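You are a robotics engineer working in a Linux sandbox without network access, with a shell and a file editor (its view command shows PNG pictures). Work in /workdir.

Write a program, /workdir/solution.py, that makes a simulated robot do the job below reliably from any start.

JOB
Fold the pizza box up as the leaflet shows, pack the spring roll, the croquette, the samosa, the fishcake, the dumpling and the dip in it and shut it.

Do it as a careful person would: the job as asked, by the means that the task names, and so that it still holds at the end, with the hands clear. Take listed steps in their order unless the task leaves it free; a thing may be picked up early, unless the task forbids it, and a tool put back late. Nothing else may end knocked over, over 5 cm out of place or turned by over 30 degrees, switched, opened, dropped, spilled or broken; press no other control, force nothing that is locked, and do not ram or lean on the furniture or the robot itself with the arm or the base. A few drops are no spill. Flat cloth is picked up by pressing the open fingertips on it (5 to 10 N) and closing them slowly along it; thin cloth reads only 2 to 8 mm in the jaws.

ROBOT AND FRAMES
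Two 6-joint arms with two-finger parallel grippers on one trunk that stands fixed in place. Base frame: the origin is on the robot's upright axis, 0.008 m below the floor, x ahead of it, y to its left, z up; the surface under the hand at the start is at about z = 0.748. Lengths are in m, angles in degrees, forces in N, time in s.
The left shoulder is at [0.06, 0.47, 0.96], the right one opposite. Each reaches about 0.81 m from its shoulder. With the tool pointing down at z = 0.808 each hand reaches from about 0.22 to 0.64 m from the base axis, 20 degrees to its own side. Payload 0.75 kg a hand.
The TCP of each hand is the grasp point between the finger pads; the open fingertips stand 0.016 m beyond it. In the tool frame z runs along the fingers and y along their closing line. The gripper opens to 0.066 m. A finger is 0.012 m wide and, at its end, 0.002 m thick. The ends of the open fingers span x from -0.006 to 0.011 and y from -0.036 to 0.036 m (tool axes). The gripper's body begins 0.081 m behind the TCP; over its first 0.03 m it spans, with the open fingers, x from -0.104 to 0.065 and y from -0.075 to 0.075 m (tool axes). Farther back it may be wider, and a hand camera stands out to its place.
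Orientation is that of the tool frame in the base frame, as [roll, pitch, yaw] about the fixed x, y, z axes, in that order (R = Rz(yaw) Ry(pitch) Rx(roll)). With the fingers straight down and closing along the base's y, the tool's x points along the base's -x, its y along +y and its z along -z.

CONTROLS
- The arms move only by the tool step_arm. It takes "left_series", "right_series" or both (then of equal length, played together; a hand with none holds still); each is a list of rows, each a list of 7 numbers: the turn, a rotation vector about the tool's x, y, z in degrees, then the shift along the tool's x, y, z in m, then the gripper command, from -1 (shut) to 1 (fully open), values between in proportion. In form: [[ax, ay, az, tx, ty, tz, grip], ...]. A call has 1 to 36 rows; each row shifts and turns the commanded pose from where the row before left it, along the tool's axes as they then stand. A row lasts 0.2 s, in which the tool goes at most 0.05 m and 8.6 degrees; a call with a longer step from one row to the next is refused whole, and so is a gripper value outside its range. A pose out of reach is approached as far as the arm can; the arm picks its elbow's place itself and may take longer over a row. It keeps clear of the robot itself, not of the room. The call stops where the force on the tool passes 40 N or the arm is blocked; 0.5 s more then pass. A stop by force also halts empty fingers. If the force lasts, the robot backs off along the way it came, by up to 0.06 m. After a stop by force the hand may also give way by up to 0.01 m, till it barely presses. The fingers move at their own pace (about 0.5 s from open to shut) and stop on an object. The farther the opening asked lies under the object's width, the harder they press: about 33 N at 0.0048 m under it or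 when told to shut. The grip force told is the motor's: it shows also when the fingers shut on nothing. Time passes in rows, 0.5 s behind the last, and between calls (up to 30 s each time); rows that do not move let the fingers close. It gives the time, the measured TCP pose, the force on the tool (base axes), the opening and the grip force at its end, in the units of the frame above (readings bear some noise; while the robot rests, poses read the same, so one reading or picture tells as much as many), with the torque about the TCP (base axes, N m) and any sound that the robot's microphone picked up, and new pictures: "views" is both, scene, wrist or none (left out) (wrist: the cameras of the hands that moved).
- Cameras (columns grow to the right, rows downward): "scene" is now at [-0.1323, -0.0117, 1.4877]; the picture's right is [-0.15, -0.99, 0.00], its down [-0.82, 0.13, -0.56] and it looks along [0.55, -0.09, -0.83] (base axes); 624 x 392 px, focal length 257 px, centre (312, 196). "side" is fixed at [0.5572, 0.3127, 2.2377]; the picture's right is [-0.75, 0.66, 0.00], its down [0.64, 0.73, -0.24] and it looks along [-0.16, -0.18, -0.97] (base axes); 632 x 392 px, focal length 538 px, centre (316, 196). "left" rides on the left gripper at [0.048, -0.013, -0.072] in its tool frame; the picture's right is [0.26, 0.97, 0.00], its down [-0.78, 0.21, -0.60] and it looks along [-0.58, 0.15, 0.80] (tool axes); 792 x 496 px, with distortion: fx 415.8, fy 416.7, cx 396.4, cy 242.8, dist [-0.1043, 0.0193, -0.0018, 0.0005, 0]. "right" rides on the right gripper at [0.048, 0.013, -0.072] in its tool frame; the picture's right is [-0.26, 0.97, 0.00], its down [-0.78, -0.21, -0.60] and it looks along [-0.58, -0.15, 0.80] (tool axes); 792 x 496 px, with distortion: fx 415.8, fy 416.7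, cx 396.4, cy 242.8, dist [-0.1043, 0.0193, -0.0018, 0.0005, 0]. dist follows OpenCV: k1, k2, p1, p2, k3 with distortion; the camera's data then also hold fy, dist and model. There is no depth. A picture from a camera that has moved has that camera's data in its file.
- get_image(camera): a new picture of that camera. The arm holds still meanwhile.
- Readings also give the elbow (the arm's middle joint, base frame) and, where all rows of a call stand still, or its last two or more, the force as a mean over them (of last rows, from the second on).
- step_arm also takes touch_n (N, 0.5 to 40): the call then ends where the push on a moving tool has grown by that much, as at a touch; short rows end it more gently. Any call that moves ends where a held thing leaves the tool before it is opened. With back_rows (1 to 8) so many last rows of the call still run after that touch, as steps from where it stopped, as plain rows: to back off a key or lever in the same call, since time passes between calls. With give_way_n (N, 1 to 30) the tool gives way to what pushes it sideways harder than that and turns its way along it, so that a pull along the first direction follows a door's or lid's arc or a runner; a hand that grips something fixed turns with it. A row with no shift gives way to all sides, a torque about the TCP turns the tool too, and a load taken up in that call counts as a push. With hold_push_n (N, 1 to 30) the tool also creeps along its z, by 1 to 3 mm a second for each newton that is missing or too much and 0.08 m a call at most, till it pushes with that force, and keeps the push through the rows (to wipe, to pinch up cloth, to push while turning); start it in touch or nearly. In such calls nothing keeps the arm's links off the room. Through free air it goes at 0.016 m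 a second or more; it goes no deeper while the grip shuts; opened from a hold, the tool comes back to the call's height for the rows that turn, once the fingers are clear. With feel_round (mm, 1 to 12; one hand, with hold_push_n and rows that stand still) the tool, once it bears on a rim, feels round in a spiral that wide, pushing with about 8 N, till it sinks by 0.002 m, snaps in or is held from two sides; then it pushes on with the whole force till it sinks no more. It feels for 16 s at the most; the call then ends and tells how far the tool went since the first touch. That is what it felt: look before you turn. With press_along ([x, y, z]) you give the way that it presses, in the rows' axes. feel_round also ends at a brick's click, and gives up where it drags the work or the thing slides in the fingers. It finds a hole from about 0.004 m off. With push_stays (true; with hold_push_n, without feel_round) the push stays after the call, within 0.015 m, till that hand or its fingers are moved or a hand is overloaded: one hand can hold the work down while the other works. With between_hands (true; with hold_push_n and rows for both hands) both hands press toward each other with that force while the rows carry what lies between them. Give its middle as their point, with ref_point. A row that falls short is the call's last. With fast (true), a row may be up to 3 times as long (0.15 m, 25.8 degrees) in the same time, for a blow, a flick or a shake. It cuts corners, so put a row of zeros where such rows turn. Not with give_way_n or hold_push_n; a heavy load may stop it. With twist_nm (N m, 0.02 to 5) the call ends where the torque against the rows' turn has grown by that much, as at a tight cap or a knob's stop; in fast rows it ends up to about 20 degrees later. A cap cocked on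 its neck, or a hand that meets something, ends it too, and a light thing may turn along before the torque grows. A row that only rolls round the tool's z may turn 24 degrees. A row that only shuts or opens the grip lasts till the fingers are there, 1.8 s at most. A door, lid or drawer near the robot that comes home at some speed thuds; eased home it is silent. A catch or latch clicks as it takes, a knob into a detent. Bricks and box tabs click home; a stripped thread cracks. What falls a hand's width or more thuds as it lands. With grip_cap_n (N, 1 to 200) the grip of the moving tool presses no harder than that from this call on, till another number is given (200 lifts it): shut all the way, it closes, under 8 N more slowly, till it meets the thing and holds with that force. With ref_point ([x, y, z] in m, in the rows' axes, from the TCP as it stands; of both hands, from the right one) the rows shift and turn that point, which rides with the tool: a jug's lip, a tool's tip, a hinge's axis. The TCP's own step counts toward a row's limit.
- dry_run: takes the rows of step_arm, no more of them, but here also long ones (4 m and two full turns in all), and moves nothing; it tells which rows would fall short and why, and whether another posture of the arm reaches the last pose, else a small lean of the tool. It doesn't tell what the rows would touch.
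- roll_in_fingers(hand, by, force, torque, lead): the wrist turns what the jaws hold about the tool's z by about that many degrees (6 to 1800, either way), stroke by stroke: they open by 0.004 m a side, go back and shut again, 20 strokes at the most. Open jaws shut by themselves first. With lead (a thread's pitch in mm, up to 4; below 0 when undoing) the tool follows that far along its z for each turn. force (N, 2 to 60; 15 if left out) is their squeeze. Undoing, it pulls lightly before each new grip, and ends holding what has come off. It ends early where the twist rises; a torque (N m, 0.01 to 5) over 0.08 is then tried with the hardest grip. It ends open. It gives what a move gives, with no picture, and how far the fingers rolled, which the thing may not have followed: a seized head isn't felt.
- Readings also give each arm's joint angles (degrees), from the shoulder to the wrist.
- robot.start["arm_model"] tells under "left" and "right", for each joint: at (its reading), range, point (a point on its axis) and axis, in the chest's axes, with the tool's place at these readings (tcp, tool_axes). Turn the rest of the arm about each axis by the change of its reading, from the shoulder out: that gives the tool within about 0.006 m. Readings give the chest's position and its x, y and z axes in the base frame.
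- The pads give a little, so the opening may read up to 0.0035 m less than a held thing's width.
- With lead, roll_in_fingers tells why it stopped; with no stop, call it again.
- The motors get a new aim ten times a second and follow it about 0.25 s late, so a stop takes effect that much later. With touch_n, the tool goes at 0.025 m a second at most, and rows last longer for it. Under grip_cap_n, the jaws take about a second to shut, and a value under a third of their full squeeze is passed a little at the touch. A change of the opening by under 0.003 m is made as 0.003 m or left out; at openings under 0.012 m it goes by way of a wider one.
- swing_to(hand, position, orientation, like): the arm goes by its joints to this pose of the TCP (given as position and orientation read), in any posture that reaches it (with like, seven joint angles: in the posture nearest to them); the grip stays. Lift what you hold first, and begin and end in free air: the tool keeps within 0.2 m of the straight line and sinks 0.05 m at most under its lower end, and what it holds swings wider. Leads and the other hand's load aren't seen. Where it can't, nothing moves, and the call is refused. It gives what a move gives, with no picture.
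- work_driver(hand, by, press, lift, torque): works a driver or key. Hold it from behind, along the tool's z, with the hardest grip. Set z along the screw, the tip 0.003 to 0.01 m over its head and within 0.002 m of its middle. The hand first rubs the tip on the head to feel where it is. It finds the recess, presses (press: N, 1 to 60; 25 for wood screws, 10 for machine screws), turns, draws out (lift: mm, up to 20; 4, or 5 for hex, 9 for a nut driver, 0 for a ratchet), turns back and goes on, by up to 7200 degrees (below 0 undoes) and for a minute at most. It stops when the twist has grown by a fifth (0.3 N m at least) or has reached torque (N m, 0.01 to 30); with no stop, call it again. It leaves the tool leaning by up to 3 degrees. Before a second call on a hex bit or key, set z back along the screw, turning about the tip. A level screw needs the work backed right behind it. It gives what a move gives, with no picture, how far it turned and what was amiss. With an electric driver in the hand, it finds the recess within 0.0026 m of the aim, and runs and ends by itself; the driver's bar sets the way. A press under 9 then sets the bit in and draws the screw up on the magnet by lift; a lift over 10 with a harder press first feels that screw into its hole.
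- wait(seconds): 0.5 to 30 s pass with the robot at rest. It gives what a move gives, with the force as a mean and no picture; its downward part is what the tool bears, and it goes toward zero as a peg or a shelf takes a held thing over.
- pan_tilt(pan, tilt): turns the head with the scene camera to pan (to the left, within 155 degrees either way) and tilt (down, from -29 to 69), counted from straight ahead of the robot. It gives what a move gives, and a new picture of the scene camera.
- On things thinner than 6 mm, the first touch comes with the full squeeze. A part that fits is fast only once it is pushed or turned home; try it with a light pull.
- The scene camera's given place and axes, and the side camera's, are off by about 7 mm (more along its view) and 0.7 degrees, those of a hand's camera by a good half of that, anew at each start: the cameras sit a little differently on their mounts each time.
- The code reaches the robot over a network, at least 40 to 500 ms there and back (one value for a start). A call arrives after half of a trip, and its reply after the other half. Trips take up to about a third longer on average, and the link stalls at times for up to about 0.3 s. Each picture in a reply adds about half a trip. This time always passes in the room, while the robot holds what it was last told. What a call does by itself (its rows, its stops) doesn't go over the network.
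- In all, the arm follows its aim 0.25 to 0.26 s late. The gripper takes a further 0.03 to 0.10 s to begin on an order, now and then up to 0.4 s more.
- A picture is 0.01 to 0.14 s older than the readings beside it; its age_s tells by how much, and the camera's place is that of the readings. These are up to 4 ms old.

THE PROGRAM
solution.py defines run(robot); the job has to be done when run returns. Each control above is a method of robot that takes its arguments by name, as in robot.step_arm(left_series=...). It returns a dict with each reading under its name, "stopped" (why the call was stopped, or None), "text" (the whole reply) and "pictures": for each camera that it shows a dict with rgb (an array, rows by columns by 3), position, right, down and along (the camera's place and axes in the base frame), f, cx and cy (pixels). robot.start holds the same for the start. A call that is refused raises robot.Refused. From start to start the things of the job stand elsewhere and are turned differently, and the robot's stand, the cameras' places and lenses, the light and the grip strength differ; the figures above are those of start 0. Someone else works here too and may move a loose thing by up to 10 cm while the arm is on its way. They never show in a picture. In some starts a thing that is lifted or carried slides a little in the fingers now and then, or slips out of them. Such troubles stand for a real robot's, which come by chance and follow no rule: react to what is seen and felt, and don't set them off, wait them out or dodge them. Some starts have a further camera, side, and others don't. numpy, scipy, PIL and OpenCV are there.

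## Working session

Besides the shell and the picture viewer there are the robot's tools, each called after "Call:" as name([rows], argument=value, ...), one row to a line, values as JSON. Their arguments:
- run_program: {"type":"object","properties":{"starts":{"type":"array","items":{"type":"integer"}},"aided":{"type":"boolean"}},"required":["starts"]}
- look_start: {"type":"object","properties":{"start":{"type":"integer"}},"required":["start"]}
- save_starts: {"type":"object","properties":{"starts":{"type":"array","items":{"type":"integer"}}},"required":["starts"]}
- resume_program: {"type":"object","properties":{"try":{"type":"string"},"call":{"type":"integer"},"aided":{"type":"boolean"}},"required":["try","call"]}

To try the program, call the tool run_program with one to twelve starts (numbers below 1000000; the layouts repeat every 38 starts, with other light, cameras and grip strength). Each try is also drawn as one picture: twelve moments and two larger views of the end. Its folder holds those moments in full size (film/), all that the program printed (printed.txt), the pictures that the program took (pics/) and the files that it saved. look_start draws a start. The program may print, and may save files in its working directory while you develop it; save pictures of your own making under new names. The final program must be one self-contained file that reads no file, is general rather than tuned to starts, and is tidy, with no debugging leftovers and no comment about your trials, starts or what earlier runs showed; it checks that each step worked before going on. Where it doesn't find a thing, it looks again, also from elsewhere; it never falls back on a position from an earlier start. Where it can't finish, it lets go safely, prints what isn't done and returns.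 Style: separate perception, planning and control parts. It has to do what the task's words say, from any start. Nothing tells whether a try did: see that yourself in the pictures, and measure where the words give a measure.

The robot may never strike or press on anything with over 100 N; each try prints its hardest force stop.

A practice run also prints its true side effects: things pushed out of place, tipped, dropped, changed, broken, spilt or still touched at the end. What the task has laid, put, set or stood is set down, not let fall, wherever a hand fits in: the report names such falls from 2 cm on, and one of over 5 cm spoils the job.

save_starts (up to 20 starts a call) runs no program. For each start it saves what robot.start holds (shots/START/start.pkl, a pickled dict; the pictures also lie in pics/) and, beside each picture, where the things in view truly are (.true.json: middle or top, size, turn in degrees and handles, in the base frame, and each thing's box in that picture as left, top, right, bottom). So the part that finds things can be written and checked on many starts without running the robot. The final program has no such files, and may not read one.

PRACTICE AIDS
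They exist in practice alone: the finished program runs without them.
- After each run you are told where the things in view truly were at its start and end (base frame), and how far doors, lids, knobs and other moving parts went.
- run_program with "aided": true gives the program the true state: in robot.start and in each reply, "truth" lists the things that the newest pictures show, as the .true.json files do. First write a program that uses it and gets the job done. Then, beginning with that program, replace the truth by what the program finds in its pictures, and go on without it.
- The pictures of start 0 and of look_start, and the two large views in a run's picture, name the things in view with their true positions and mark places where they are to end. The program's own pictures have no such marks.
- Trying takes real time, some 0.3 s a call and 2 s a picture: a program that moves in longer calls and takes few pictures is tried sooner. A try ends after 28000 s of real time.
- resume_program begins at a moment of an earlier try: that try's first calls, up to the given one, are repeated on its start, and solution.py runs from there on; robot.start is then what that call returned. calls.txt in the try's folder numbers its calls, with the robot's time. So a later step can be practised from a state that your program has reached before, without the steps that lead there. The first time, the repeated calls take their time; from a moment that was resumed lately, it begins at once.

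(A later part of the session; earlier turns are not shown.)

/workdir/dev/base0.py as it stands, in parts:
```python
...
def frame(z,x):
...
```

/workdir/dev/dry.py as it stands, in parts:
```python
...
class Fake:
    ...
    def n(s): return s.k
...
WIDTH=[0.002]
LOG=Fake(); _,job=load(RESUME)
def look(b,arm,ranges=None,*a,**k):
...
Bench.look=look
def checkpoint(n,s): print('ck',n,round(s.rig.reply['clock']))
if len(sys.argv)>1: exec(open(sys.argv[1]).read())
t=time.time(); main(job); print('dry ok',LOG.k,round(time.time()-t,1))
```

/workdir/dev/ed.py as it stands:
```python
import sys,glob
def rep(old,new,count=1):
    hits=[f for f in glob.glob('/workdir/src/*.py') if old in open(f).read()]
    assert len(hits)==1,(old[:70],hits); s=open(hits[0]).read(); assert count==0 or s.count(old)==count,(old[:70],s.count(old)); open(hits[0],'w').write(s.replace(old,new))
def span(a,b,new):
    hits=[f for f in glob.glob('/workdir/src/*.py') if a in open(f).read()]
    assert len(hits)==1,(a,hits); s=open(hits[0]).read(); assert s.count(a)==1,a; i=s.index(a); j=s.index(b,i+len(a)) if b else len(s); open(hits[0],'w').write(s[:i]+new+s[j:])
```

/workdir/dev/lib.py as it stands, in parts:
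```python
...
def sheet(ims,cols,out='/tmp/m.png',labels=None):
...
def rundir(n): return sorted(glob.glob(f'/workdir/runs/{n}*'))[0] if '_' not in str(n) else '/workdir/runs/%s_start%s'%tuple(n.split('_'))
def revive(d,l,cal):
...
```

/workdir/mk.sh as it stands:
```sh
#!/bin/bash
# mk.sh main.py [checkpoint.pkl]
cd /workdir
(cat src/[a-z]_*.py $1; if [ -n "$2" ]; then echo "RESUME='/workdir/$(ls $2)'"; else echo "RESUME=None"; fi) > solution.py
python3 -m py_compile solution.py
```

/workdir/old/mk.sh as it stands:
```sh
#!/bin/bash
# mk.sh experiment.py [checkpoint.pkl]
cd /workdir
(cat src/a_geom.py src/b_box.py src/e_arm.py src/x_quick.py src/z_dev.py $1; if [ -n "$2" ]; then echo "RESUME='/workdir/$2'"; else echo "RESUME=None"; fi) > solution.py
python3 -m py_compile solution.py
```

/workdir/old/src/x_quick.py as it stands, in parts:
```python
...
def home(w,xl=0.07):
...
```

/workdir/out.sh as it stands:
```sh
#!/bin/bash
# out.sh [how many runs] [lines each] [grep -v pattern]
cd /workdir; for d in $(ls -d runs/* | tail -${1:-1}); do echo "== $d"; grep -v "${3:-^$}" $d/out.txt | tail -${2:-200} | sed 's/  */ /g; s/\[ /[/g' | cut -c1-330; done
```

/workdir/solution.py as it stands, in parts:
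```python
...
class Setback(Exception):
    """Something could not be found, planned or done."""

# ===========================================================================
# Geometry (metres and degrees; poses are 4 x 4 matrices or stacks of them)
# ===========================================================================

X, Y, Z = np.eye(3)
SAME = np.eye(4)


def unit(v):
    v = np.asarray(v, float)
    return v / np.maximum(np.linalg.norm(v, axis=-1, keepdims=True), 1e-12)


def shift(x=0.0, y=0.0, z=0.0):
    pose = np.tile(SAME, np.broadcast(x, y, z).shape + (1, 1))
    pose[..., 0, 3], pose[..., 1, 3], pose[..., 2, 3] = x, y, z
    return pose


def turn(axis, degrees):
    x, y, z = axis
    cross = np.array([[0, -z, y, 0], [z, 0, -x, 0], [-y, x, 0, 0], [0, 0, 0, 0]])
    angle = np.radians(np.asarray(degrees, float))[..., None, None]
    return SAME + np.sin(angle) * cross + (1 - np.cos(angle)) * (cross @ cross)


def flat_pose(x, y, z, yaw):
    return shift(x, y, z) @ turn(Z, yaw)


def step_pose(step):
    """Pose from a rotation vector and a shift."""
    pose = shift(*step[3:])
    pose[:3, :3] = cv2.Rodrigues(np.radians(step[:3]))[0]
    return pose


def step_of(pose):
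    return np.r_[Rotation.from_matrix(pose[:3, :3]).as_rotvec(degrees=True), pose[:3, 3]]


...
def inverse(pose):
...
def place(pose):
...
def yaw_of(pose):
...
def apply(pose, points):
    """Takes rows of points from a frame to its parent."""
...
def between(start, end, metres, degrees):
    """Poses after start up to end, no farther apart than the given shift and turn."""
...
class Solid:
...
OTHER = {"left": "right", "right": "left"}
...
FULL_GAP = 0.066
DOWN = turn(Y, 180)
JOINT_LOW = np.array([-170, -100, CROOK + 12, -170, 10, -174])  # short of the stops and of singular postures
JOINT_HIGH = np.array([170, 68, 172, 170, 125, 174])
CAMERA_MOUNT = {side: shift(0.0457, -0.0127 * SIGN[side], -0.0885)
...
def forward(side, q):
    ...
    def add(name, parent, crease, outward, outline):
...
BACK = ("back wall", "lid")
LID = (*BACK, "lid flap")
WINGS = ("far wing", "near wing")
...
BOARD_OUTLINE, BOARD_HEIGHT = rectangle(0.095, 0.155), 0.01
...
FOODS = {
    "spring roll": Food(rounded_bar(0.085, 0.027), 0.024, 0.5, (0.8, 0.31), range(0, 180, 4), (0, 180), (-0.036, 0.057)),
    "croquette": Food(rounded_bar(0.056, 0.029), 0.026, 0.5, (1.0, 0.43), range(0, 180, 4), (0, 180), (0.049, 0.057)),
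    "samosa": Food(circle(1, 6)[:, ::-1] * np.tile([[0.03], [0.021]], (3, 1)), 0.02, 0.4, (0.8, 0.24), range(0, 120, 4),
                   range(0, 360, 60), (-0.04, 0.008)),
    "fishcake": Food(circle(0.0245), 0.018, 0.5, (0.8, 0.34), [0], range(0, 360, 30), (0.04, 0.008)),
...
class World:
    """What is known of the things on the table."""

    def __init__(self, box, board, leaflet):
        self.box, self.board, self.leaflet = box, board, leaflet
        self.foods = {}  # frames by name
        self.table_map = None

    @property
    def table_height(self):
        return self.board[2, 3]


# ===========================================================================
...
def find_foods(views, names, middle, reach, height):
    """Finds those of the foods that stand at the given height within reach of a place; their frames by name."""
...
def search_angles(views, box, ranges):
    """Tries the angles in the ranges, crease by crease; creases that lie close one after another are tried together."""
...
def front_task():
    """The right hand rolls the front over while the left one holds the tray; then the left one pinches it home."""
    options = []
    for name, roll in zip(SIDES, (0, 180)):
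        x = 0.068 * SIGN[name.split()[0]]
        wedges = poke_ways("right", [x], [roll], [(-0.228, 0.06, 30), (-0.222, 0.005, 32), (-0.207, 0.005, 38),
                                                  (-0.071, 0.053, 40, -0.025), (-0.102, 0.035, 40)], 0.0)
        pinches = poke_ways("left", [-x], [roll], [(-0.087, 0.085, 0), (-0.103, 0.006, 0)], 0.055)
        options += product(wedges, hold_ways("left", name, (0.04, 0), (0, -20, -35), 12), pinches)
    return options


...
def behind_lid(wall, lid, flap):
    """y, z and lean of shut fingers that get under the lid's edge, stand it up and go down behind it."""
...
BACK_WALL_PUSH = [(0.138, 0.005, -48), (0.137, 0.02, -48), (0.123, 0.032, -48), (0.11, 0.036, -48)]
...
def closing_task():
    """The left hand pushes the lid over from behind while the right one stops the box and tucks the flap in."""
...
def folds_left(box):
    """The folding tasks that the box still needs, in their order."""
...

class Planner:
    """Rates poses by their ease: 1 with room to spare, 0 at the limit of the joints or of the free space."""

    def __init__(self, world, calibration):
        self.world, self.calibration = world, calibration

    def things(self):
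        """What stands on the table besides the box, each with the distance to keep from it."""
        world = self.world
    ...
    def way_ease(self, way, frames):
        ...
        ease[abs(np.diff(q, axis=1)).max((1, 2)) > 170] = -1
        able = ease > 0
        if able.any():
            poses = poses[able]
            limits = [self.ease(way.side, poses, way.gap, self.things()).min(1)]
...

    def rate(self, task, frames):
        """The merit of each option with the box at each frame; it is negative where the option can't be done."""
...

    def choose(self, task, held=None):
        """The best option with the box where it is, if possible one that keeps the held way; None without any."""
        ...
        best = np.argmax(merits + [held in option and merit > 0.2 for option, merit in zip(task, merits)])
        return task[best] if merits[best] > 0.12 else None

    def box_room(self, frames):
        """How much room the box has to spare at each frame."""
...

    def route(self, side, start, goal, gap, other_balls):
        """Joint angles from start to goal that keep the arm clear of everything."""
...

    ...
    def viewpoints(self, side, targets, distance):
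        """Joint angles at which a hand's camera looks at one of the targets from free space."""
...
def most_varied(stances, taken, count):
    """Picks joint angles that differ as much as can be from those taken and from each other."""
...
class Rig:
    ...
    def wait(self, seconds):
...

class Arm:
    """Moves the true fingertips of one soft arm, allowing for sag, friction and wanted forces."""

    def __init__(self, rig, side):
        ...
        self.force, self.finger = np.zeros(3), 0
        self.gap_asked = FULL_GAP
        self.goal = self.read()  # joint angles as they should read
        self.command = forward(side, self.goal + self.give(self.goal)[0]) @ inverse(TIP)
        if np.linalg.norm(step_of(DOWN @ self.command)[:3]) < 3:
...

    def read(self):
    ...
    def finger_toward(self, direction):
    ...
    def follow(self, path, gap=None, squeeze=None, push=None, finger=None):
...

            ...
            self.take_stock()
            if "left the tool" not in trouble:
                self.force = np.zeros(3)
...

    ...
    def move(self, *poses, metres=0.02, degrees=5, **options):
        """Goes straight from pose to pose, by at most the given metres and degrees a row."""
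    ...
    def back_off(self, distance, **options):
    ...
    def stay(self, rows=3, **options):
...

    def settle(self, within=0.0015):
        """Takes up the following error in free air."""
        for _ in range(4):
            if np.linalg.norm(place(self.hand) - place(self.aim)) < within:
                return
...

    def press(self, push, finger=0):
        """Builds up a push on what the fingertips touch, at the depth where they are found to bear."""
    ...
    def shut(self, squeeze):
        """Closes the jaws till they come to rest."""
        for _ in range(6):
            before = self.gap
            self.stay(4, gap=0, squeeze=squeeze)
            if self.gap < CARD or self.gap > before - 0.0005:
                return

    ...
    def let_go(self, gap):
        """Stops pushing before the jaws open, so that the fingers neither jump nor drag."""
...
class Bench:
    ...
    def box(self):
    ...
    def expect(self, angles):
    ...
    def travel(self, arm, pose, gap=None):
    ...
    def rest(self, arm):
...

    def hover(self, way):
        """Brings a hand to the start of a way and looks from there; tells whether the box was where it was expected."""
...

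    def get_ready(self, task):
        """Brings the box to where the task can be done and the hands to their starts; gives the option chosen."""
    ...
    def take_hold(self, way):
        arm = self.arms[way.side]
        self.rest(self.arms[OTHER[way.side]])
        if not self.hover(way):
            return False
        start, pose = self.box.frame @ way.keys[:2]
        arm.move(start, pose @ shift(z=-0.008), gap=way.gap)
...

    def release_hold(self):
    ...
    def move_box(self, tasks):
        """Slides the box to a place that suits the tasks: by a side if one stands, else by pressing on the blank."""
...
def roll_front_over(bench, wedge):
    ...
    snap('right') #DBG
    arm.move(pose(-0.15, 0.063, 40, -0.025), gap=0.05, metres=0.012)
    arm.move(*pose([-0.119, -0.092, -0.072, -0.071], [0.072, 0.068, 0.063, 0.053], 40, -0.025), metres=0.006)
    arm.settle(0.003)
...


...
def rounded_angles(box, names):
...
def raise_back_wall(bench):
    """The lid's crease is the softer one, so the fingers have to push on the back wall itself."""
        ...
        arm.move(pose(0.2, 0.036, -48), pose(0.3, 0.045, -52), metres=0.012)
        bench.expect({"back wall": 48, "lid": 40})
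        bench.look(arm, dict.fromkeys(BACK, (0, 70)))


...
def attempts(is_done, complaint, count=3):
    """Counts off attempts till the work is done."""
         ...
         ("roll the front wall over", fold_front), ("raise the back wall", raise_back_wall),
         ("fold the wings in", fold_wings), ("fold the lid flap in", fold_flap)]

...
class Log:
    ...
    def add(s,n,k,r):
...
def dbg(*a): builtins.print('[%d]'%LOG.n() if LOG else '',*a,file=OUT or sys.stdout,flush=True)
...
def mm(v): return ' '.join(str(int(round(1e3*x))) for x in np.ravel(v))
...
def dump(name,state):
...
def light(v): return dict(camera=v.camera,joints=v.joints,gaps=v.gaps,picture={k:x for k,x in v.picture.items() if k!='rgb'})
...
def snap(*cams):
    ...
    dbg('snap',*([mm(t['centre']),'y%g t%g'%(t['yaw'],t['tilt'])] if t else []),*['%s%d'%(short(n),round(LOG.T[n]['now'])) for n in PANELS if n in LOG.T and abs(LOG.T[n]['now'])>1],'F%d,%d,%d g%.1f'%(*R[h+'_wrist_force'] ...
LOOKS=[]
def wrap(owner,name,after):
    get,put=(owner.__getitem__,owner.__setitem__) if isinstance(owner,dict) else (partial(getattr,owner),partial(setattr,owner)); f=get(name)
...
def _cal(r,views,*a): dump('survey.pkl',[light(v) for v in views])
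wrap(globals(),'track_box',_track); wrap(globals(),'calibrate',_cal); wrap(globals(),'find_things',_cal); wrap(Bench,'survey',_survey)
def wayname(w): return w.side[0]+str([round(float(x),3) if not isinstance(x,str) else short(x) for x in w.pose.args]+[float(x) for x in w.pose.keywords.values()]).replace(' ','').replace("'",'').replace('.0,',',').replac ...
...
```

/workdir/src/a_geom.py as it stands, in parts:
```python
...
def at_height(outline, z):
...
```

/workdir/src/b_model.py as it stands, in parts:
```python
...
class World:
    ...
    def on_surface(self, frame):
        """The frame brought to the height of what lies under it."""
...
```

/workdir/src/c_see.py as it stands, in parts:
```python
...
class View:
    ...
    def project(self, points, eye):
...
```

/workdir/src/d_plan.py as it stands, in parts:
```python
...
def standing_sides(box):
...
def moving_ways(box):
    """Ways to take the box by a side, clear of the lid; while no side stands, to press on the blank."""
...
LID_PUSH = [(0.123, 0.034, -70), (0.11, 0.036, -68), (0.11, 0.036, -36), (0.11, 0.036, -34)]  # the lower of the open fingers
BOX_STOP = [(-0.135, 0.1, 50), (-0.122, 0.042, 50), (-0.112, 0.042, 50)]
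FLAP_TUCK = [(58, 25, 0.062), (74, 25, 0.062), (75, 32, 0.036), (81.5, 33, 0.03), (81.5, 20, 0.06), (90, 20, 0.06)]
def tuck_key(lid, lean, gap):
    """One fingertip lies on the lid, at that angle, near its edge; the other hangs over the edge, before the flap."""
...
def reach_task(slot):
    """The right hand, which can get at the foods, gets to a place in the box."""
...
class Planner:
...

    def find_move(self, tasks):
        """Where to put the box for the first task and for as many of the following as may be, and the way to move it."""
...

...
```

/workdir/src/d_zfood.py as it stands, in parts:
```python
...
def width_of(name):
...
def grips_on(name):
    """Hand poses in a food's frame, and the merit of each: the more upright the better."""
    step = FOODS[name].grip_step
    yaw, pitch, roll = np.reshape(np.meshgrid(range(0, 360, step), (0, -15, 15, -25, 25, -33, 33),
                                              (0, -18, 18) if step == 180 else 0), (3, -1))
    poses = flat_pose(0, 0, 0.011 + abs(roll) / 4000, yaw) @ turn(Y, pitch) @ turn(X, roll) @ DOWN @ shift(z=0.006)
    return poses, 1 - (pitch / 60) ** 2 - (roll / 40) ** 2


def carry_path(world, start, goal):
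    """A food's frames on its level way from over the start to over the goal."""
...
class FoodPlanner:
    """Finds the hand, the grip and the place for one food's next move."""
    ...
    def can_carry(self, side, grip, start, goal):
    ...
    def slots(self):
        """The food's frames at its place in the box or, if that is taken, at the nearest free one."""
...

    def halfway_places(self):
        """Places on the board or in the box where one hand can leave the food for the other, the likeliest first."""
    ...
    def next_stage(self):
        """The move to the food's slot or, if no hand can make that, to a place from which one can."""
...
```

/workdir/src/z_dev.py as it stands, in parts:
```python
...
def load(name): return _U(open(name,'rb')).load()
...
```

```bash
cd /workdir; cat > /tmp/e.py <<'E'
exec(open('/workdir/dev/ed.py').read())
rep('np.array([170, 68, 172, 170, 125, 174])','np.array([170, 69.5, 172, 170, 125, 174])')
rep('''        able = ease > 0
        if able.any():
            poses = poses[able]''','''        able = ease > BARELY
        if able.any():
            poses = poses[able]''')
rep('''class Planner:
''','''EASILY, BARELY = 0.12, -0.15  # merits that will do: as a rule, and where there is no better place


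class Planner:
''')
rep('def choose(self, task, held=None):','def choose(self, task, held=None, least=EASILY):')
rep('if merits[best] > 0.12 else None','if merits[best] > least else None')
span('    def find_move(self, tasks):','    def route(','''    def good_places(self, tasks, spacing, least):
        """Steps in x, y and yaw to places for the first task; those come first that serve most of the following ones."""
        now = self.world.box.frame
        yaws = np.arange(-48, 49, spacing * 640) if standing_sides(self.world.box) else yaw_of(now)
        x, y, yaw = np.reshape(np.meshgrid(np.arange(0.25, 0.6, spacing), np.arange(-0.1, 0.45, 0.0125), yaws), (3, -1))
        frames = flat_pose(x, y, now[2, 3], yaw)
        steps = np.column_stack([x - now[0, 3], y - now[1, 3], yaw - yaw_of(now)])
        scores = -2 * np.hypot(steps[:, 0], steps[:, 1]) - abs(steps[:, 2]) / 200
        room = self.box_room(frames)
        merit = np.where(room > 0, 0.5 + room / 0.02, -1)
        for rank, task in enumerate(tasks):
            able = merit > least
            if able.any():
                merit[able] = np.minimum(merit[able], self.rate(task, frames[able]).max(0))
            scores += np.where(merit > least, np.minimum(merit, 0.7) * (1 if rank else 3), 0 if rank else -np.inf)
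        return steps[np.argsort(-scores)[:min(np.isfinite(scores).sum(), 100)]]

    def find_move(self, tasks):
        """The way to move the box to a good place for the tasks, and its frames on the way there."""
        now, ways = self.world.box.frame, moving_ways(self.world.box)
        even = np.linspace(0, 1, 11)
        early, late = np.minimum(2 * even, 1), np.maximum(2 * even - 1, 0)
        timings = [(even, even, even), *product((late, early), (early, late), (even, early, late))]
        for spacing, least in (0.0125, EASILY), (0.00625, BARELY):
            for step, timing in product(self.good_places(tasks, spacing, least + 0.1), timings):
                dx, dy, turned = step[:, None] * timing
                path = shift(dx, dy) @ now @ turn(Z, turned)
                room = self.box_room(path)
                if room.min() > min(room[0], -0.002) - 0.002:
                    merits = self.rate([(way,) for way in ways], path).min(1)
                    if merits.max() > least:
                        return ways[merits.argmax()], path
        raise Setback("there is no place to which the box can be moved for the next step")

''')
rep('''        for _ in range(6):
            option = self.planner.choose(task, self.held)
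            if option is None:
                self.move_box([task, *folds_left(self.box)])
''','''        least = EASILY
        for _ in range(6):
            option = self.planner.choose(task, self.held, least)
            if option is None:
                self.move_box([task, *folds_left(self.box)])
                least = BARELY
''')
rep('''        arm = self.arms[way.side]
        self.rest(self.arms[OTHER[way.side]])
        if not self.hover(way):
            return
''','''        if len(between(path[0], path[-1], 0.006, 2)) == 1:
            return
        arm = self.arms[way.side]
        self.rest(self.arms[OTHER[way.side]])
        if not self.hover(way):
            return
''')
rep('(-0.071, 0.053, 40, -0.025), (-0.102, 0.035, 40)]','(-0.071, 0.053, 43, -0.026), (-0.102, 0.035, 40)]')
rep('arm.move(pose(-0.15, 0.063, 40, -0.025), gap=0.05,','arm.move(pose(-0.15, 0.063, 43, -0.026), gap=0.052,')
rep('0.063, 0.053], 40, -0.025)','0.063, 0.053], 43, -0.026)')
span('    step = FOODS[name].grip_step','def carry_path','''    step = FOODS[name].grip_step
    turns = product(range(0, 360, step), (0, -15, 15, -25, 25, -33, 33), (0, -15, 15, -28, 28) if step == 180 else [0])
    yaw, pitch, roll = np.transpose([angles for angles in turns if np.hypot(*angles[1:]) < 34])
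    poses = flat_pose(0, 0, 0.012, yaw) @ turn(Y, pitch) @ turn(X, roll) @ DOWN @ shift(z=0.0065 - abs(roll) / 20000)
    return poses, 1 - (pitch / 55) ** 2 - (roll / 40) ** 2


''')
# carrying
rep('''        self.gap_asked = FULL_GAP
''','''        self.gap_asked = FULL_GAP
        self.carrying = False  # whether it matters if a thing leaves the jaws
''')
rep('if "left the tool" not in trouble:','if self.carrying or "left the tool" not in trouble:')
rep('''    def settle(self, within=0.0015):''','''    @property
    def lag(self):
        return np.linalg.norm(place(self.hand) - place(self.aim))

    def settle(self, within=0.0015):''')
rep('if np.linalg.norm(place(self.hand) - place(self.aim)) < within:','if self.lag < within:')
rep('''        bench.expect({"back wall": 48, "lid": 40})
''','''        arm.move(pose(0.38, 0.1, -45))
        bench.expect({"back wall": 40, "lid": 20})
        bench.glance(dict.fromkeys(BACK, (0, 70)))
        bench.rest(arm)
''')
rep('''    def hover(self, way):''','''    def glance(self, ranges):
        """Takes rough angles from the head camera alone, so that the arms can find their way round the box."""
        self.world.box = search_angles(self.rig.views(["scene"]), self.box, ranges)

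    def hover(self, way):''')
rep('''("fold the lid flap in", fold_flap)]''','''("fold the lid flap in", fold_flap),
         ("bring the box to the board", bring_box_near),
         *[(f"pack the {name}", partial(pack, name=name)) for name in FOODS], ("shut the box", shut_box)]''')
open('/workdir/src/i_food.py','w').write('''# ===========================================================================
# Control: packing
# ===========================================================================

FOOD_SQUEEZE = 4  # N; soft food keeps a dent from 7 N on


def bring_box_near(bench):
    raise_back_wall(bench)
    bench.release_hold()
    tasks = [closing_task(*rounded_angles(bench.box, LID)), *[reach_task(food.slot) for food in reversed(FOODS.values())]]
    bench.move_box(tasks)


def sight_food(bench, arm, name):
    """Finds a food precisely from close above; tells whether it lies where it was thought to."""
    expected, period = bench.world.foods[name], FOODS[name].period
    found = find_foods(bench.rig.views([arm.side]), [name], place(expected), 0, expected[2, 3]).get(name)
    if found is None or np.linalg.norm(place(found) - place(expected)) > 0.02:
        return False
    turned = (yaw_of(found) - yaw_of(expected) + period / 2) % period - period / 2
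    bench.world.foods[name] = flat_pose(*place(found), yaw_of(expected) + turned)
    return True


def seek_food(bench, name):
    """Looks over the board, the box and the table between them, from more and more places, till the food is found."""
    world, arm = bench.world, bench.arms["right"]
    bench.rest(bench.arms["left"])
    targets = np.linspace(place(world.board), place(bench.box.frame), 3)
    stances, views = [arm.joints], []
    for target in [*targets, *targets]:
        for q in most_varied(bench.planner.viewpoints(arm.side, [target], 0.33), stances, 1):
            stances.append(q)
            bench.travel(arm, forward(arm.side, q), FULL_GAP)
            views += bench.rig.views([arm.side])
        found = find_foods(views, FOODS, targets[1], 0.33, world.table_height + BOARD_HEIGHT / 2)
        if len(found) == len(FOODS):
            break
    world.foods |= {other: world.on_surface(frame) for other, frame in found.items()}
    if name not in found:
        raise Setback(f"the {name} was not found")


def pick(arm, name, pose):
    """Takes a food softly; tells whether it is in the jaws."""
    arm.move(pose @ shift(z=-0.04), gap=width_of(name) + 0.018)
    arm.settle()
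    arm.move(pose, metres=0.008)
    dbg('pick lag',mm(place(arm.hand)-place(pose))) #DBG
    if place(arm.hand)[2] < place(pose)[2] + 0.007:
        arm.settle(0.002)
        fsnap(arm,name) #DBG
        arm.stay(4, gap=0, squeeze=FOOD_SQUEEZE)
        arm.shut(FOOD_SQUEEZE)
        fsnap(arm,name) #DBG
        if holds(arm, name):
            return True
    arm.let_go(width_of(name) + 0.018)
    arm.back_off(0.07)
    return False


def holds(arm, name):
    return -0.014 < arm.gap - width_of(name) < 0.006


def set_down(bench, arm, name, grip, frame):
    arm.move(carry_path(bench.world, frame, frame)[0] @ grip, metres=0.012)
    arm.settle()
    arm.move(shift(z=0.001) @ frame @ grip, metres=0.008)
    dbg('place lag',mm(place(arm.hand)-place(arm.aim))) #DBG
    fsnap(arm,name) #DBG
    arm.carrying = False
    arm.stay(4, gap=arm.gap + 0.012)
    arm.back_off(0.07, metres=0.012)
    bench.world.foods[name] = frame


def carry(bench, arm, name, stage):
    """Takes the held food to the stage's goal; if that can't be got at any more, puts it back."""
    world, start = bench.world, bench.world.foods.pop(name)
    in_box, place_in_box = world.in_box(stage.goal), inverse(bench.box.frame) @ stage.goal
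    arm.carrying = True
    try:
        arm.move(*carry_path(world, start, stage.goal) @ stage.grip, metres=0.012, degrees=6)
        bench.look(arm, roam=False)
        goal = bench.box.frame @ place_in_box if in_box else stage.goal
        if not FoodPlanner(bench.planner, name).can_carry(arm.side, stage.grip, stage.goal, goal):
            raise Setback(f"the place for the {name} has got out of reach")
        set_down(bench, arm, name, stage.grip, goal)
    except Setback:
        arm.carrying = False
        arm.stay()
        if holds(arm, name):
            set_down(bench, arm, name, stage.grip, start)
            raise
        arm.back_off(0.03)


def pack(bench, name):
    world = bench.world

    def is_packed():
        return name in world.foods and FoodPlanner(bench.planner, name).is_home()

    for _ in attempts(is_packed, f"the {name} did not get into the box", 7):
        if name not in world.foods:
            seek_food(bench, name)
            continue
        stage = FoodPlanner(bench.planner, name).next_stage()
        dbg('stage',name,stage.side,'tilt',round(np.degrees(np.arccos(-stage.grip[2,2]))),'merit %.2f'%stage.merit,mm(place(world.foods[name])),'->',mm(place(stage.goal))) #DBG
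        arm = bench.arms[stage.side]
        bench.rest(bench.arms[OTHER[stage.side]])
        bench.travel(arm, world.foods[name] @ stage.grip @ shift(z=-0.07), FULL_GAP)
        if sight_food(bench, arm, name) and pick(arm, name, world.foods[name] @ stage.grip):
            carry(bench, arm, name, stage)
            arm.stay(2, gap=FULL_GAP)
            if name in world.foods and sight_food(bench, arm, name):
                continue
        world.foods.pop(name, None)


''')
rep('''    def halfway_places(self):''','''    def is_home(self):
        return np.linalg.norm(place(self.world.foods[self.name]) - place(self.slots()[0])) < 0.02

    def halfway_places(self):''')
open('/workdir/src/j_shut.py','w').write('''# ===========================================================================
# Control: shutting the box
# ===========================================================================

def push_lid_over(bench, push, stop):
    """While the box is stopped from the front, one finger stands the back wall up and the other one tips the lid."""
    pusher, stopper = bench.arms[push.side], bench.arms[stop.side]
    pose, backward = partial(push.pose, bench.box), bench.box.frame[:3, 1]
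    stops = stop.pose(bench.box, *np.transpose(BOX_STOP))
    bench.travel(stopper, stops[0], 0)
    stopper.move(stops[1])
    stopper.settle()
    stopper.move(stops[2], metres=0.005)
    pusher.move(*pose(*np.transpose(behind_lid(*rounded_angles(bench.box, LID))))[1:-1], gap=0, squeeze=200)
    pusher.settle()
    snap('left','scene') #DBG
    pusher.move(pose(0.185, 0.006, -48), *pose(*np.transpose(BACK_WALL_PUSH))[:-1], metres=0.008)
    stopper.stay(2, push=3 * backward, finger=0)
    snap('left','scene') #DBG
    for share in np.linspace(0, 1, 5)[1:]:
        key = np.add(np.multiply(BACK_WALL_PUSH[-2], 1 - share), np.multiply(LID_PUSH[0], share))
        pusher.move(*[pose(*key, -share * FULL_GAP / 2)] * 2, gap=share * FULL_GAP)
        snap('left','scene') #DBG
    path = pose(*np.transpose(LID_PUSH), -FULL_GAP / 2)
    pusher.move(path[1], metres=0.003, push=-4 * backward, finger=pusher.finger_toward(-Z))
    snap('left','scene') #DBG
    pusher.move(path[2], degrees=2)
    snap('left','scene') #DBG
    pusher.move(path[3], degrees=1, push=0)
    stopper.stay(2, push=0)
    stopper.move(stops[1], stops[0] @ shift(z=-0.02))
    stopper.move(stop.pose(bench.box, *tuck_key(*FLAP_TUCK[0])) @ shift(z=-0.03), gap=FULL_GAP)
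    bench.expect({"back wall": 88, "lid": 70})
    bench.look(stopper, {"back wall": (50, 92), "lid": (20, 90)}, roam=False)


def tuck_flap(bench, way):
    """One finger brings the lid down while the other keeps the flap inside the front wall; then the lid is pressed home."""
    arm = bench.arms[way.side]
    for i, (lid, lean, gap) in enumerate(FLAP_TUCK):
        arm.move(*[way.pose(bench.box, *tuck_key(lid, lean, gap))] * 3, gap=gap, squeeze=200, metres=0.005, degrees=3)
        if i == 0:
            arm.settle()
        snap('right','scene') #DBG
    arm.press(-6 * Z, arm.finger_toward(Z))
    bench.rig.wait(30)
    snap('right','scene') #DBG
    arm.stay(2, push=0)
    arm.back_off(0.09, metres=0.008)


def shut_box(bench):
    push, stop = bench.get_ready(closing_task(*rounded_angles(bench.box, LID)))
    push_lid_over(bench, push, stop)
    tuck_flap(bench, stop)
    bench.arms[push.side].back_off(0.08, metres=0.01)
    bench.expect(dict.fromkeys(LID + WINGS, 90))
    for arm in bench.arms.values():
        bench.rest(arm)
    bench.look(bench.arms[stop.side], {"back wall": (50, 92), "lid": (20, 96)})


''')
rep('''LOOKS=[]
''','''def fsnap(arm,name):
    if 'truth' not in LOG.start: return
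    LOG.get_image(camera=arm.side); t=LOG.T.get(name); dbg('  ',name,*([mm(t['centre']),'y%g t%g'%(t['yaw'],t['tilt']),'in hand',mm(apply(inverse(arm.hand),t['centre']))] if t else []),'g%.1f f%.1f'%(arm.gap*1e3,arm.rig.reply[arm.side+'_finger_force']))
LOOKS=[]; FLOOKS=[]
def _foods(r,views,names,*a):
    FLOOKS.append(dict(views=[light(v) for v in views],names=list(names),args=a,truth=dict(LOG.T),result=r)); dump('flooks.pkl',FLOOKS); T=LOG.T
    dbg('foods',len(FLOOKS)-1,*[n[:3]+(':none' if n not in r else ':?' if n not in T else ':'+mm((place(r[n])-T[n]['centre'])[:2]).replace(' ',',')) for n in names])
''')
rep("wrap(globals(),'track_box',_track);","wrap(globals(),'find_foods',_foods); wrap(globals(),'track_box',_track);")
E
python3 /tmp/e.py
cat >> dev/dry.py <<'E'
E
python3 - <<'E'
s=open('/workdir/dev/dry.py').read()
s=s.replace("def checkpoint(n,s)","def sight_food(b,a,n): WIDTH[0]=width_of(n)-0.003; return True\nBench.glance=lambda *a:0\n_sb=push_lid_over\ndef push_lid_over(*a): WIDTH[0]=0.002; _sb(*a)\ndef checkpoint(n,s)")
open('/workdir/dev/dry.py','w').write(s)
E
cat > /tmp/main.py <<'E'
def main(job): steps(job,7,99)
E
./mk.sh /tmp/main.py runs/069_start23/ck_6.pkl; sed -i 's/^class Arm:$/class Arm:\n    carrying=False/' solution.py; python3 dev/dry.py
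```

```text
[3] MOVE l[ns,0,0,1] to 388 50 -8
ck 7 1150
[13] stage spring roll right tilt 29 merit 0.32 435 -181 752 -> 341 92 745
[18] pick lag 0 0 0
[24] place lag 0 0 0
ck 8 1187
[27] stage croquette right tilt 21 merit 0.32 490 -237 752 -> 442 63 745
[31] pick lag 0 0 0
[37] place lag 0 0 0
ck 9 1219
[40] stage samosa right tilt 33 merit 0.13 522 -159 752 -> 400 107 745
[43] pick lag 0 0 0
[49] place lag 0 0 0
ck 10 1247
[52] stage fishcake right tilt 15 merit 0.24 565 -264 752 -> 387 46 745
[55] pick lag 0 0 0
[61] place lag 0 0 0
ck 11 1276
[64] stage dumpling right tilt 15 merit 0.40 601 -187 752 -> 419 -1 745
[67] pick lag 0 0 0
[72] place lag 0 0 0
ck 12 1304Traceback (most recent call last):
  File "/workdir/dev/dry.py", line 26, in <module>
    t=time.time(); main(job); print('dry ok',LOG.k,round(time.time()-t,1))
                   ~~~~^^^^^
  File "solution.py", line 2376, in main
    def main(job): steps(job,7,99)
                   ~~~~~^^^^^^^^^^
  File "solution.py", line 2366, in steps
    for i,(text,action) in list(enumerate(STEPS))[a:b]: action(job); checkpoint(str(i),job)
                                                        ~~~~~~^^^^^
  File "solution.py", line 2191, in pack
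    seek_food(bench, name)
    ~~~~~~~~~^^^^^^^^^^^^^
  File "solution.py", line 2118, in seek_food
    views += bench.rig.views([arm.side])
             ~~~~~~~~~~~~~~~^^^^^^^^^^^^
  File "solution.py", line 1495, in views
    return [View(self.reply | self.call("get_image", camera=camera), camera, self.calibration) for camera in cameras]
            ~~~~^^^^^^^^^^^^^^^^^^^^^^^^^^^^^^^^^^^^^^^^^^^^^^^^^^^^^^^^^^^^^^^^^^^^^^^^^^^^^^
  File "solution.py", line 434, in __init__
    self.camera, self.calibration, self.picture = camera, calibration, reply["pictures"][camera]
                                                                       ~~~~~~~~~~~~~~~~~^^^^^^^^
KeyError: 'right'
```

Call:
resume_program(try="069_start23", call=633, aided=true)

```text
start 23: the program ran to its end; ended at 1302 s after 119 calls; force stops 0; side effects: none; picture: runs/070_start23/film.png
truly, at the start (base frame, m): pizza box middle [0.434, 0.171, 0.741], turned -9.0 degrees; spring roll middle [0.429, -0.179, 0.762], turned -102.0 degrees; pizza box inside top [0.435, 0.173, 0.743], turned -9.0 degrees; croquette middle [0.484, -0.236, 0.763], turned -111.0 degrees; samosa middle [0.521, -0.157, 0.76], turned -96.0 degrees; fishcake middle [0.559, -0.262, 0.759], turned -106.0 degrees; dumpling middle [0.597, -0.184, 0.763], turned -114.0 degrees; dip middle [0.653, -0.242, 0.765], turned -91.0 degrees; pizza box left front ear middle [0.288, 0.061, 0.741], turned to -0.0 degrees (shut 90.0, open 0.0); pizza box front wall middle [0.413, 0.04, 0.741], turned to -0.0 degrees (shut 90.0, open 0.0); pizza box wall top middle [0.409, 0.012, 0.741], turned to -0.0 degrees (shut 90.0, open 0.0); pizza box left side middle [0.309, 0.191, 0.741], turned to 0.0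 degrees (shut 90.0, open 0.0); pizza box inner wall middle [0.404, -0.016, 0.741], turned to 0.0 degrees (shut 90.0, open 0.0); pizza box right front ear middle [0.538, 0.02, 0.741], turned to -0.0 degrees (shut 90.0, open 0.0); pizza box right side middle [0.56, 0.151, 0.741], turned to 0.0 degrees (shut 90.0, open 0.0); pizza box left back ear middle [0.33, 0.321, 0.741], turned to 0.0 degrees (shut 90.0, open 0.0)
truly, at the end (base frame, m): pizza box middle [0.383, 0.053, 0.741], turned -7.0 degrees; spring roll middle [0.335, 0.088, 0.755], turned -92.0 degrees; pizza box inside top [0.383, 0.055, 0.743], turned -7.0 degrees; croquette middle [0.438, 0.07, 0.756], turned -99.0 degrees; samosa middle [0.522, -0.16, 0.76], turned -90.0 degrees; fishcake middle [0.559, -0.262, 0.759], turned -106.0 degrees; dumpling middle [0.597, -0.184, 0.763], turned -114.0 degrees; dip middle [0.653, -0.242, 0.765], turned -91.0 degrees; chopping board middle [0.543, -0.211, 0.745], turned -106.0 degrees; pizza box wall top middle [0.37, -0.049, 0.792], turned to 90.5 degrees (shut 90.0, open 0.0); pizza box front wall middle [0.37, -0.053, 0.767], turned to 89.4 degrees (shut 90.0, open 0.0); pizza box inner wall middle [0.371, -0.046, 0.767], turned to 88.7 degrees (shut 90.0, open 0.0); pizza box lid flap middle [0.421, 0.358, 0.9], turned to 86.3 degrees (shut 90.0, open 0.0); pizza box right side middle [0.484, 0.041, 0.767], turned to 89.2 degrees (shut 90.0, open 0.0); pizza box left lid wing middle [0.314, 0.29, 0.844], turned to 88.2 degrees (shut 90.0, open 0.0); pizza box lid middle [0.412, 0.286, 0.825], turned to 2.7 degrees (shut 90.0, open 0.0)
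truly, parts that move: pizza box left front ear turns from 90 (shut) to 0 (open) degrees: -0 at the start, -0 to 89.6 on the way, 89.6 at the end; pizza box front wall turns from 90 (shut) to 0 (open) degrees: -0 at the start, -0 to 89.4 on the way, 89.4 at the end; pizza box wall top turns from 90 (shut) to 0 (open) degrees: -0 at the start, -0 to 90.5 on the way, 90.5 at the end; pizza box left side turns from 90 (shut) to 0 (open) degrees: 0 at the start, 0 to 91.5 on the way, 89.7 at the end; pizza box inner wall turns from 90 (shut) to 0 (open) degrees: 0 at the start, 0 to 88.7 on the way, 88.7 at the end; pizza box right front ear turns from 90 (shut) to 0 (open) degrees: -0 at the start, -0 to 89.6 on the way, 89.6 at the end; pizza box right side turns from 90 (shut) to 0 (open) degrees: 0 at the start, 0 to 89.2 on the way, 89.2 at the end; pizza box left back ear turns from 90 (shut) to 0 (open) degrees: 0 at the start, 0 to 92.8 on the way, 92.8 at the end
```

```bash
cd /workdir; ./out.sh 1 | sed 's/ fw89 wt90 iw89//; s/ ns[89][0-9] nfe[89][0-9]//; s/ fs[89][0-9] ffe[89][0-9]//'
```

```text
== runs/070_start23
[636] MOVE l[ns,0,0,1] to 388 50 -8
[643] look 0 box 386 219 y-1.3 err 5 -1 2 -0.3 t0
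[656] look 1 box 389 51 y-7.0 err 5 -1 2 -0.0 t0
[656] CK 7 t=1159 real=38
[656] stage spring roll right tilt 29 merit 0.31 435 -181 752 -> 341 92 745
[661] foods 0 spr:8,5
[664] pick lag 0 -3 2
[669] spring roll 429 -179 762 y-102 t0 in hand 6 9 -3 g44.1 f0.0
[672] spring roll 433 -179 762 y-95 t2 in hand 6 6 -7 g23.6 f4.4
[678] look 2 box 388 51 y-7.3 err 4 -1 2 -0.3 t0
[684] place lag 1 1 1
[685] spring roll 337 87 755 y-92 t2 in hand 8 3 -4 g23.6 f4.1
[690] foods 1 spr:5,10
[690] CK 8 t=1210 real=88
[690] stage croquette right tilt 21 merit 0.30 490 -237 752 -> 442 64 745
[694] foods 2 cro:6,-3
[700] pick lag -1 4 1
[705] croquette 484 -236 763 y-111 t0 in hand -3 -6 -7 g48.6 f0.1
[708] croquette 483 -237 762 y-114 t0 in hand 3 -8 -7 g28.5 f3.4
[714] look 3 box 392 51 y-7.5 err 6 -2 2 -0.5 t0
[720] place lag -1 0 0
[721] croquette 440 69 756 y-99 t1 in hand 4 -7 -5 g28.5 f3.0
[726] foods 3 cro:5,-2
[726] CK 9 t=1259 real=129
[726] stage samosa right tilt 33 merit 0.10 522 -159 752 -> 404 108 745
[729] foods 4 sam:0,-2
[735] pick lag 0 -2 0
[736] samosa 521 -157 760 y-96 t0 in hand 1 3 -3 g65.7 f0.1
[739] samosa 524 -162 760 y-95 t0 in hand 1 -3 -3 g47.9 f3.4
[745] look 4 box 389 53 y-7.5 err 6 0 2 -0.5 t0
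[749] place lag -2 1 1
[750] samosa 522 -160 761 y-90 t3 in hand 1 -2 -1 g46.4 f4.6
[752] EXC [('steps', 2366), ('pack', 2199), ('carry', 2172)] Setback('the place for the samosa has got out of reach')
[752] CK end t=1301 real=163
```

```bash
cd /workdir; cat > dev/fl.py <<'E'
exec(open('/workdir/dev/lib.py').read())
d=rundir(sys.argv[1]); cal,w,looks=load(d+'/looks.pkl'); F=load(d+'/flooks.pkl'); ims=[]; sc=float(sys.argv[2])
for i in sys.argv[3:]:
    l=F[int(i)]
    for v in l['views'][-3:]:
        v=revive(d,v,cal); im=v.picture['rgb'][...,::-1].copy(); im[v.hidden,0]=90
        for n,f in l['result'].items(): cv2.polylines(im,[np.int32(v.project(apply(f,at_height(FOODS[n].outline,FOODS[n].height*FOODS[n].widest)),v.eye))],True,(0,255,0),2)
        ims.append(cv2.resize(im,None,fx=sc,fy=sc,interpolation=cv2.INTER_AREA))
sheet(ims,min(int(1400/(792*sc)),len(ims)))
E
rm -f /tmp/m.png; python3 dev/fl.py 070_23 0.5 0 1 2 3 4
```

```text
(no output)
```

View /tmp/m.png

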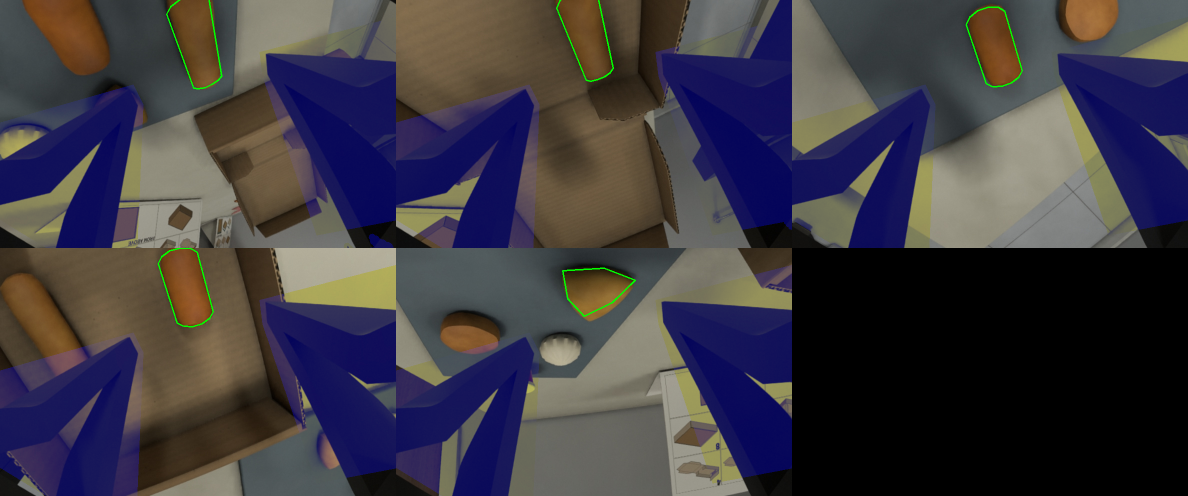

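```bash
cd /workdir; ls; wc -l src/*; cat st.sh mk.sh out.sh
```

```text
__pycache__
calls.py
dev
mk.sh
mont.py
old
out.sh
pics
runs
shots
solution.py
src
st.sh
start0
summ.py
   166 src/a_geom.py
   242 src/b_model.py
   491 src/c_see.py
   465 src/d_plan.py
   101 src/d_zfood.py
   190 src/e_arm.py
   194 src/f_bench.py
   164 src/g_fold.py
    68 src/h_lid.py
   123 src/i_food.py
    62 src/j_shut.py
    19 src/y_run.py
    89 src/z_dev.py
  2374 total
#!/bin/bash
# st.sh first last [run_start]
cd /workdir; echo "def main(job): steps(job,$1,$2+1)" > /tmp/main.py
if [ -n "$3" ]; then d=runs/${3%_*}_start${3#*_}; ./mk.sh /tmp/main.py $d/ck_$(($1-1)).pkl; grep "CK $(($1-1))" $d/out.txt; else ./mk.sh /tmp/main.py; fi
#!/bin/bash
# mk.sh main.py [checkpoint.pkl]
cd /workdir
(cat src/[a-z]_*.py $1; if [ -n "$2" ]; then echo "RESUME='/workdir/$(ls $2)'"; else echo "RESUME=None"; fi) > solution.py
python3 -m py_compile solution.py
#!/bin/bash
# out.sh [how many runs] [lines each] [grep -v pattern]
cd /workdir; for d in $(ls -d runs/* | tail -${1:-1}); do echo "== $d"; grep -v "${3:-^$}" $d/out.txt | tail -${2:-200} | sed 's/  */ /g; s/\[ /[/g' | cut -c1-330; done
```

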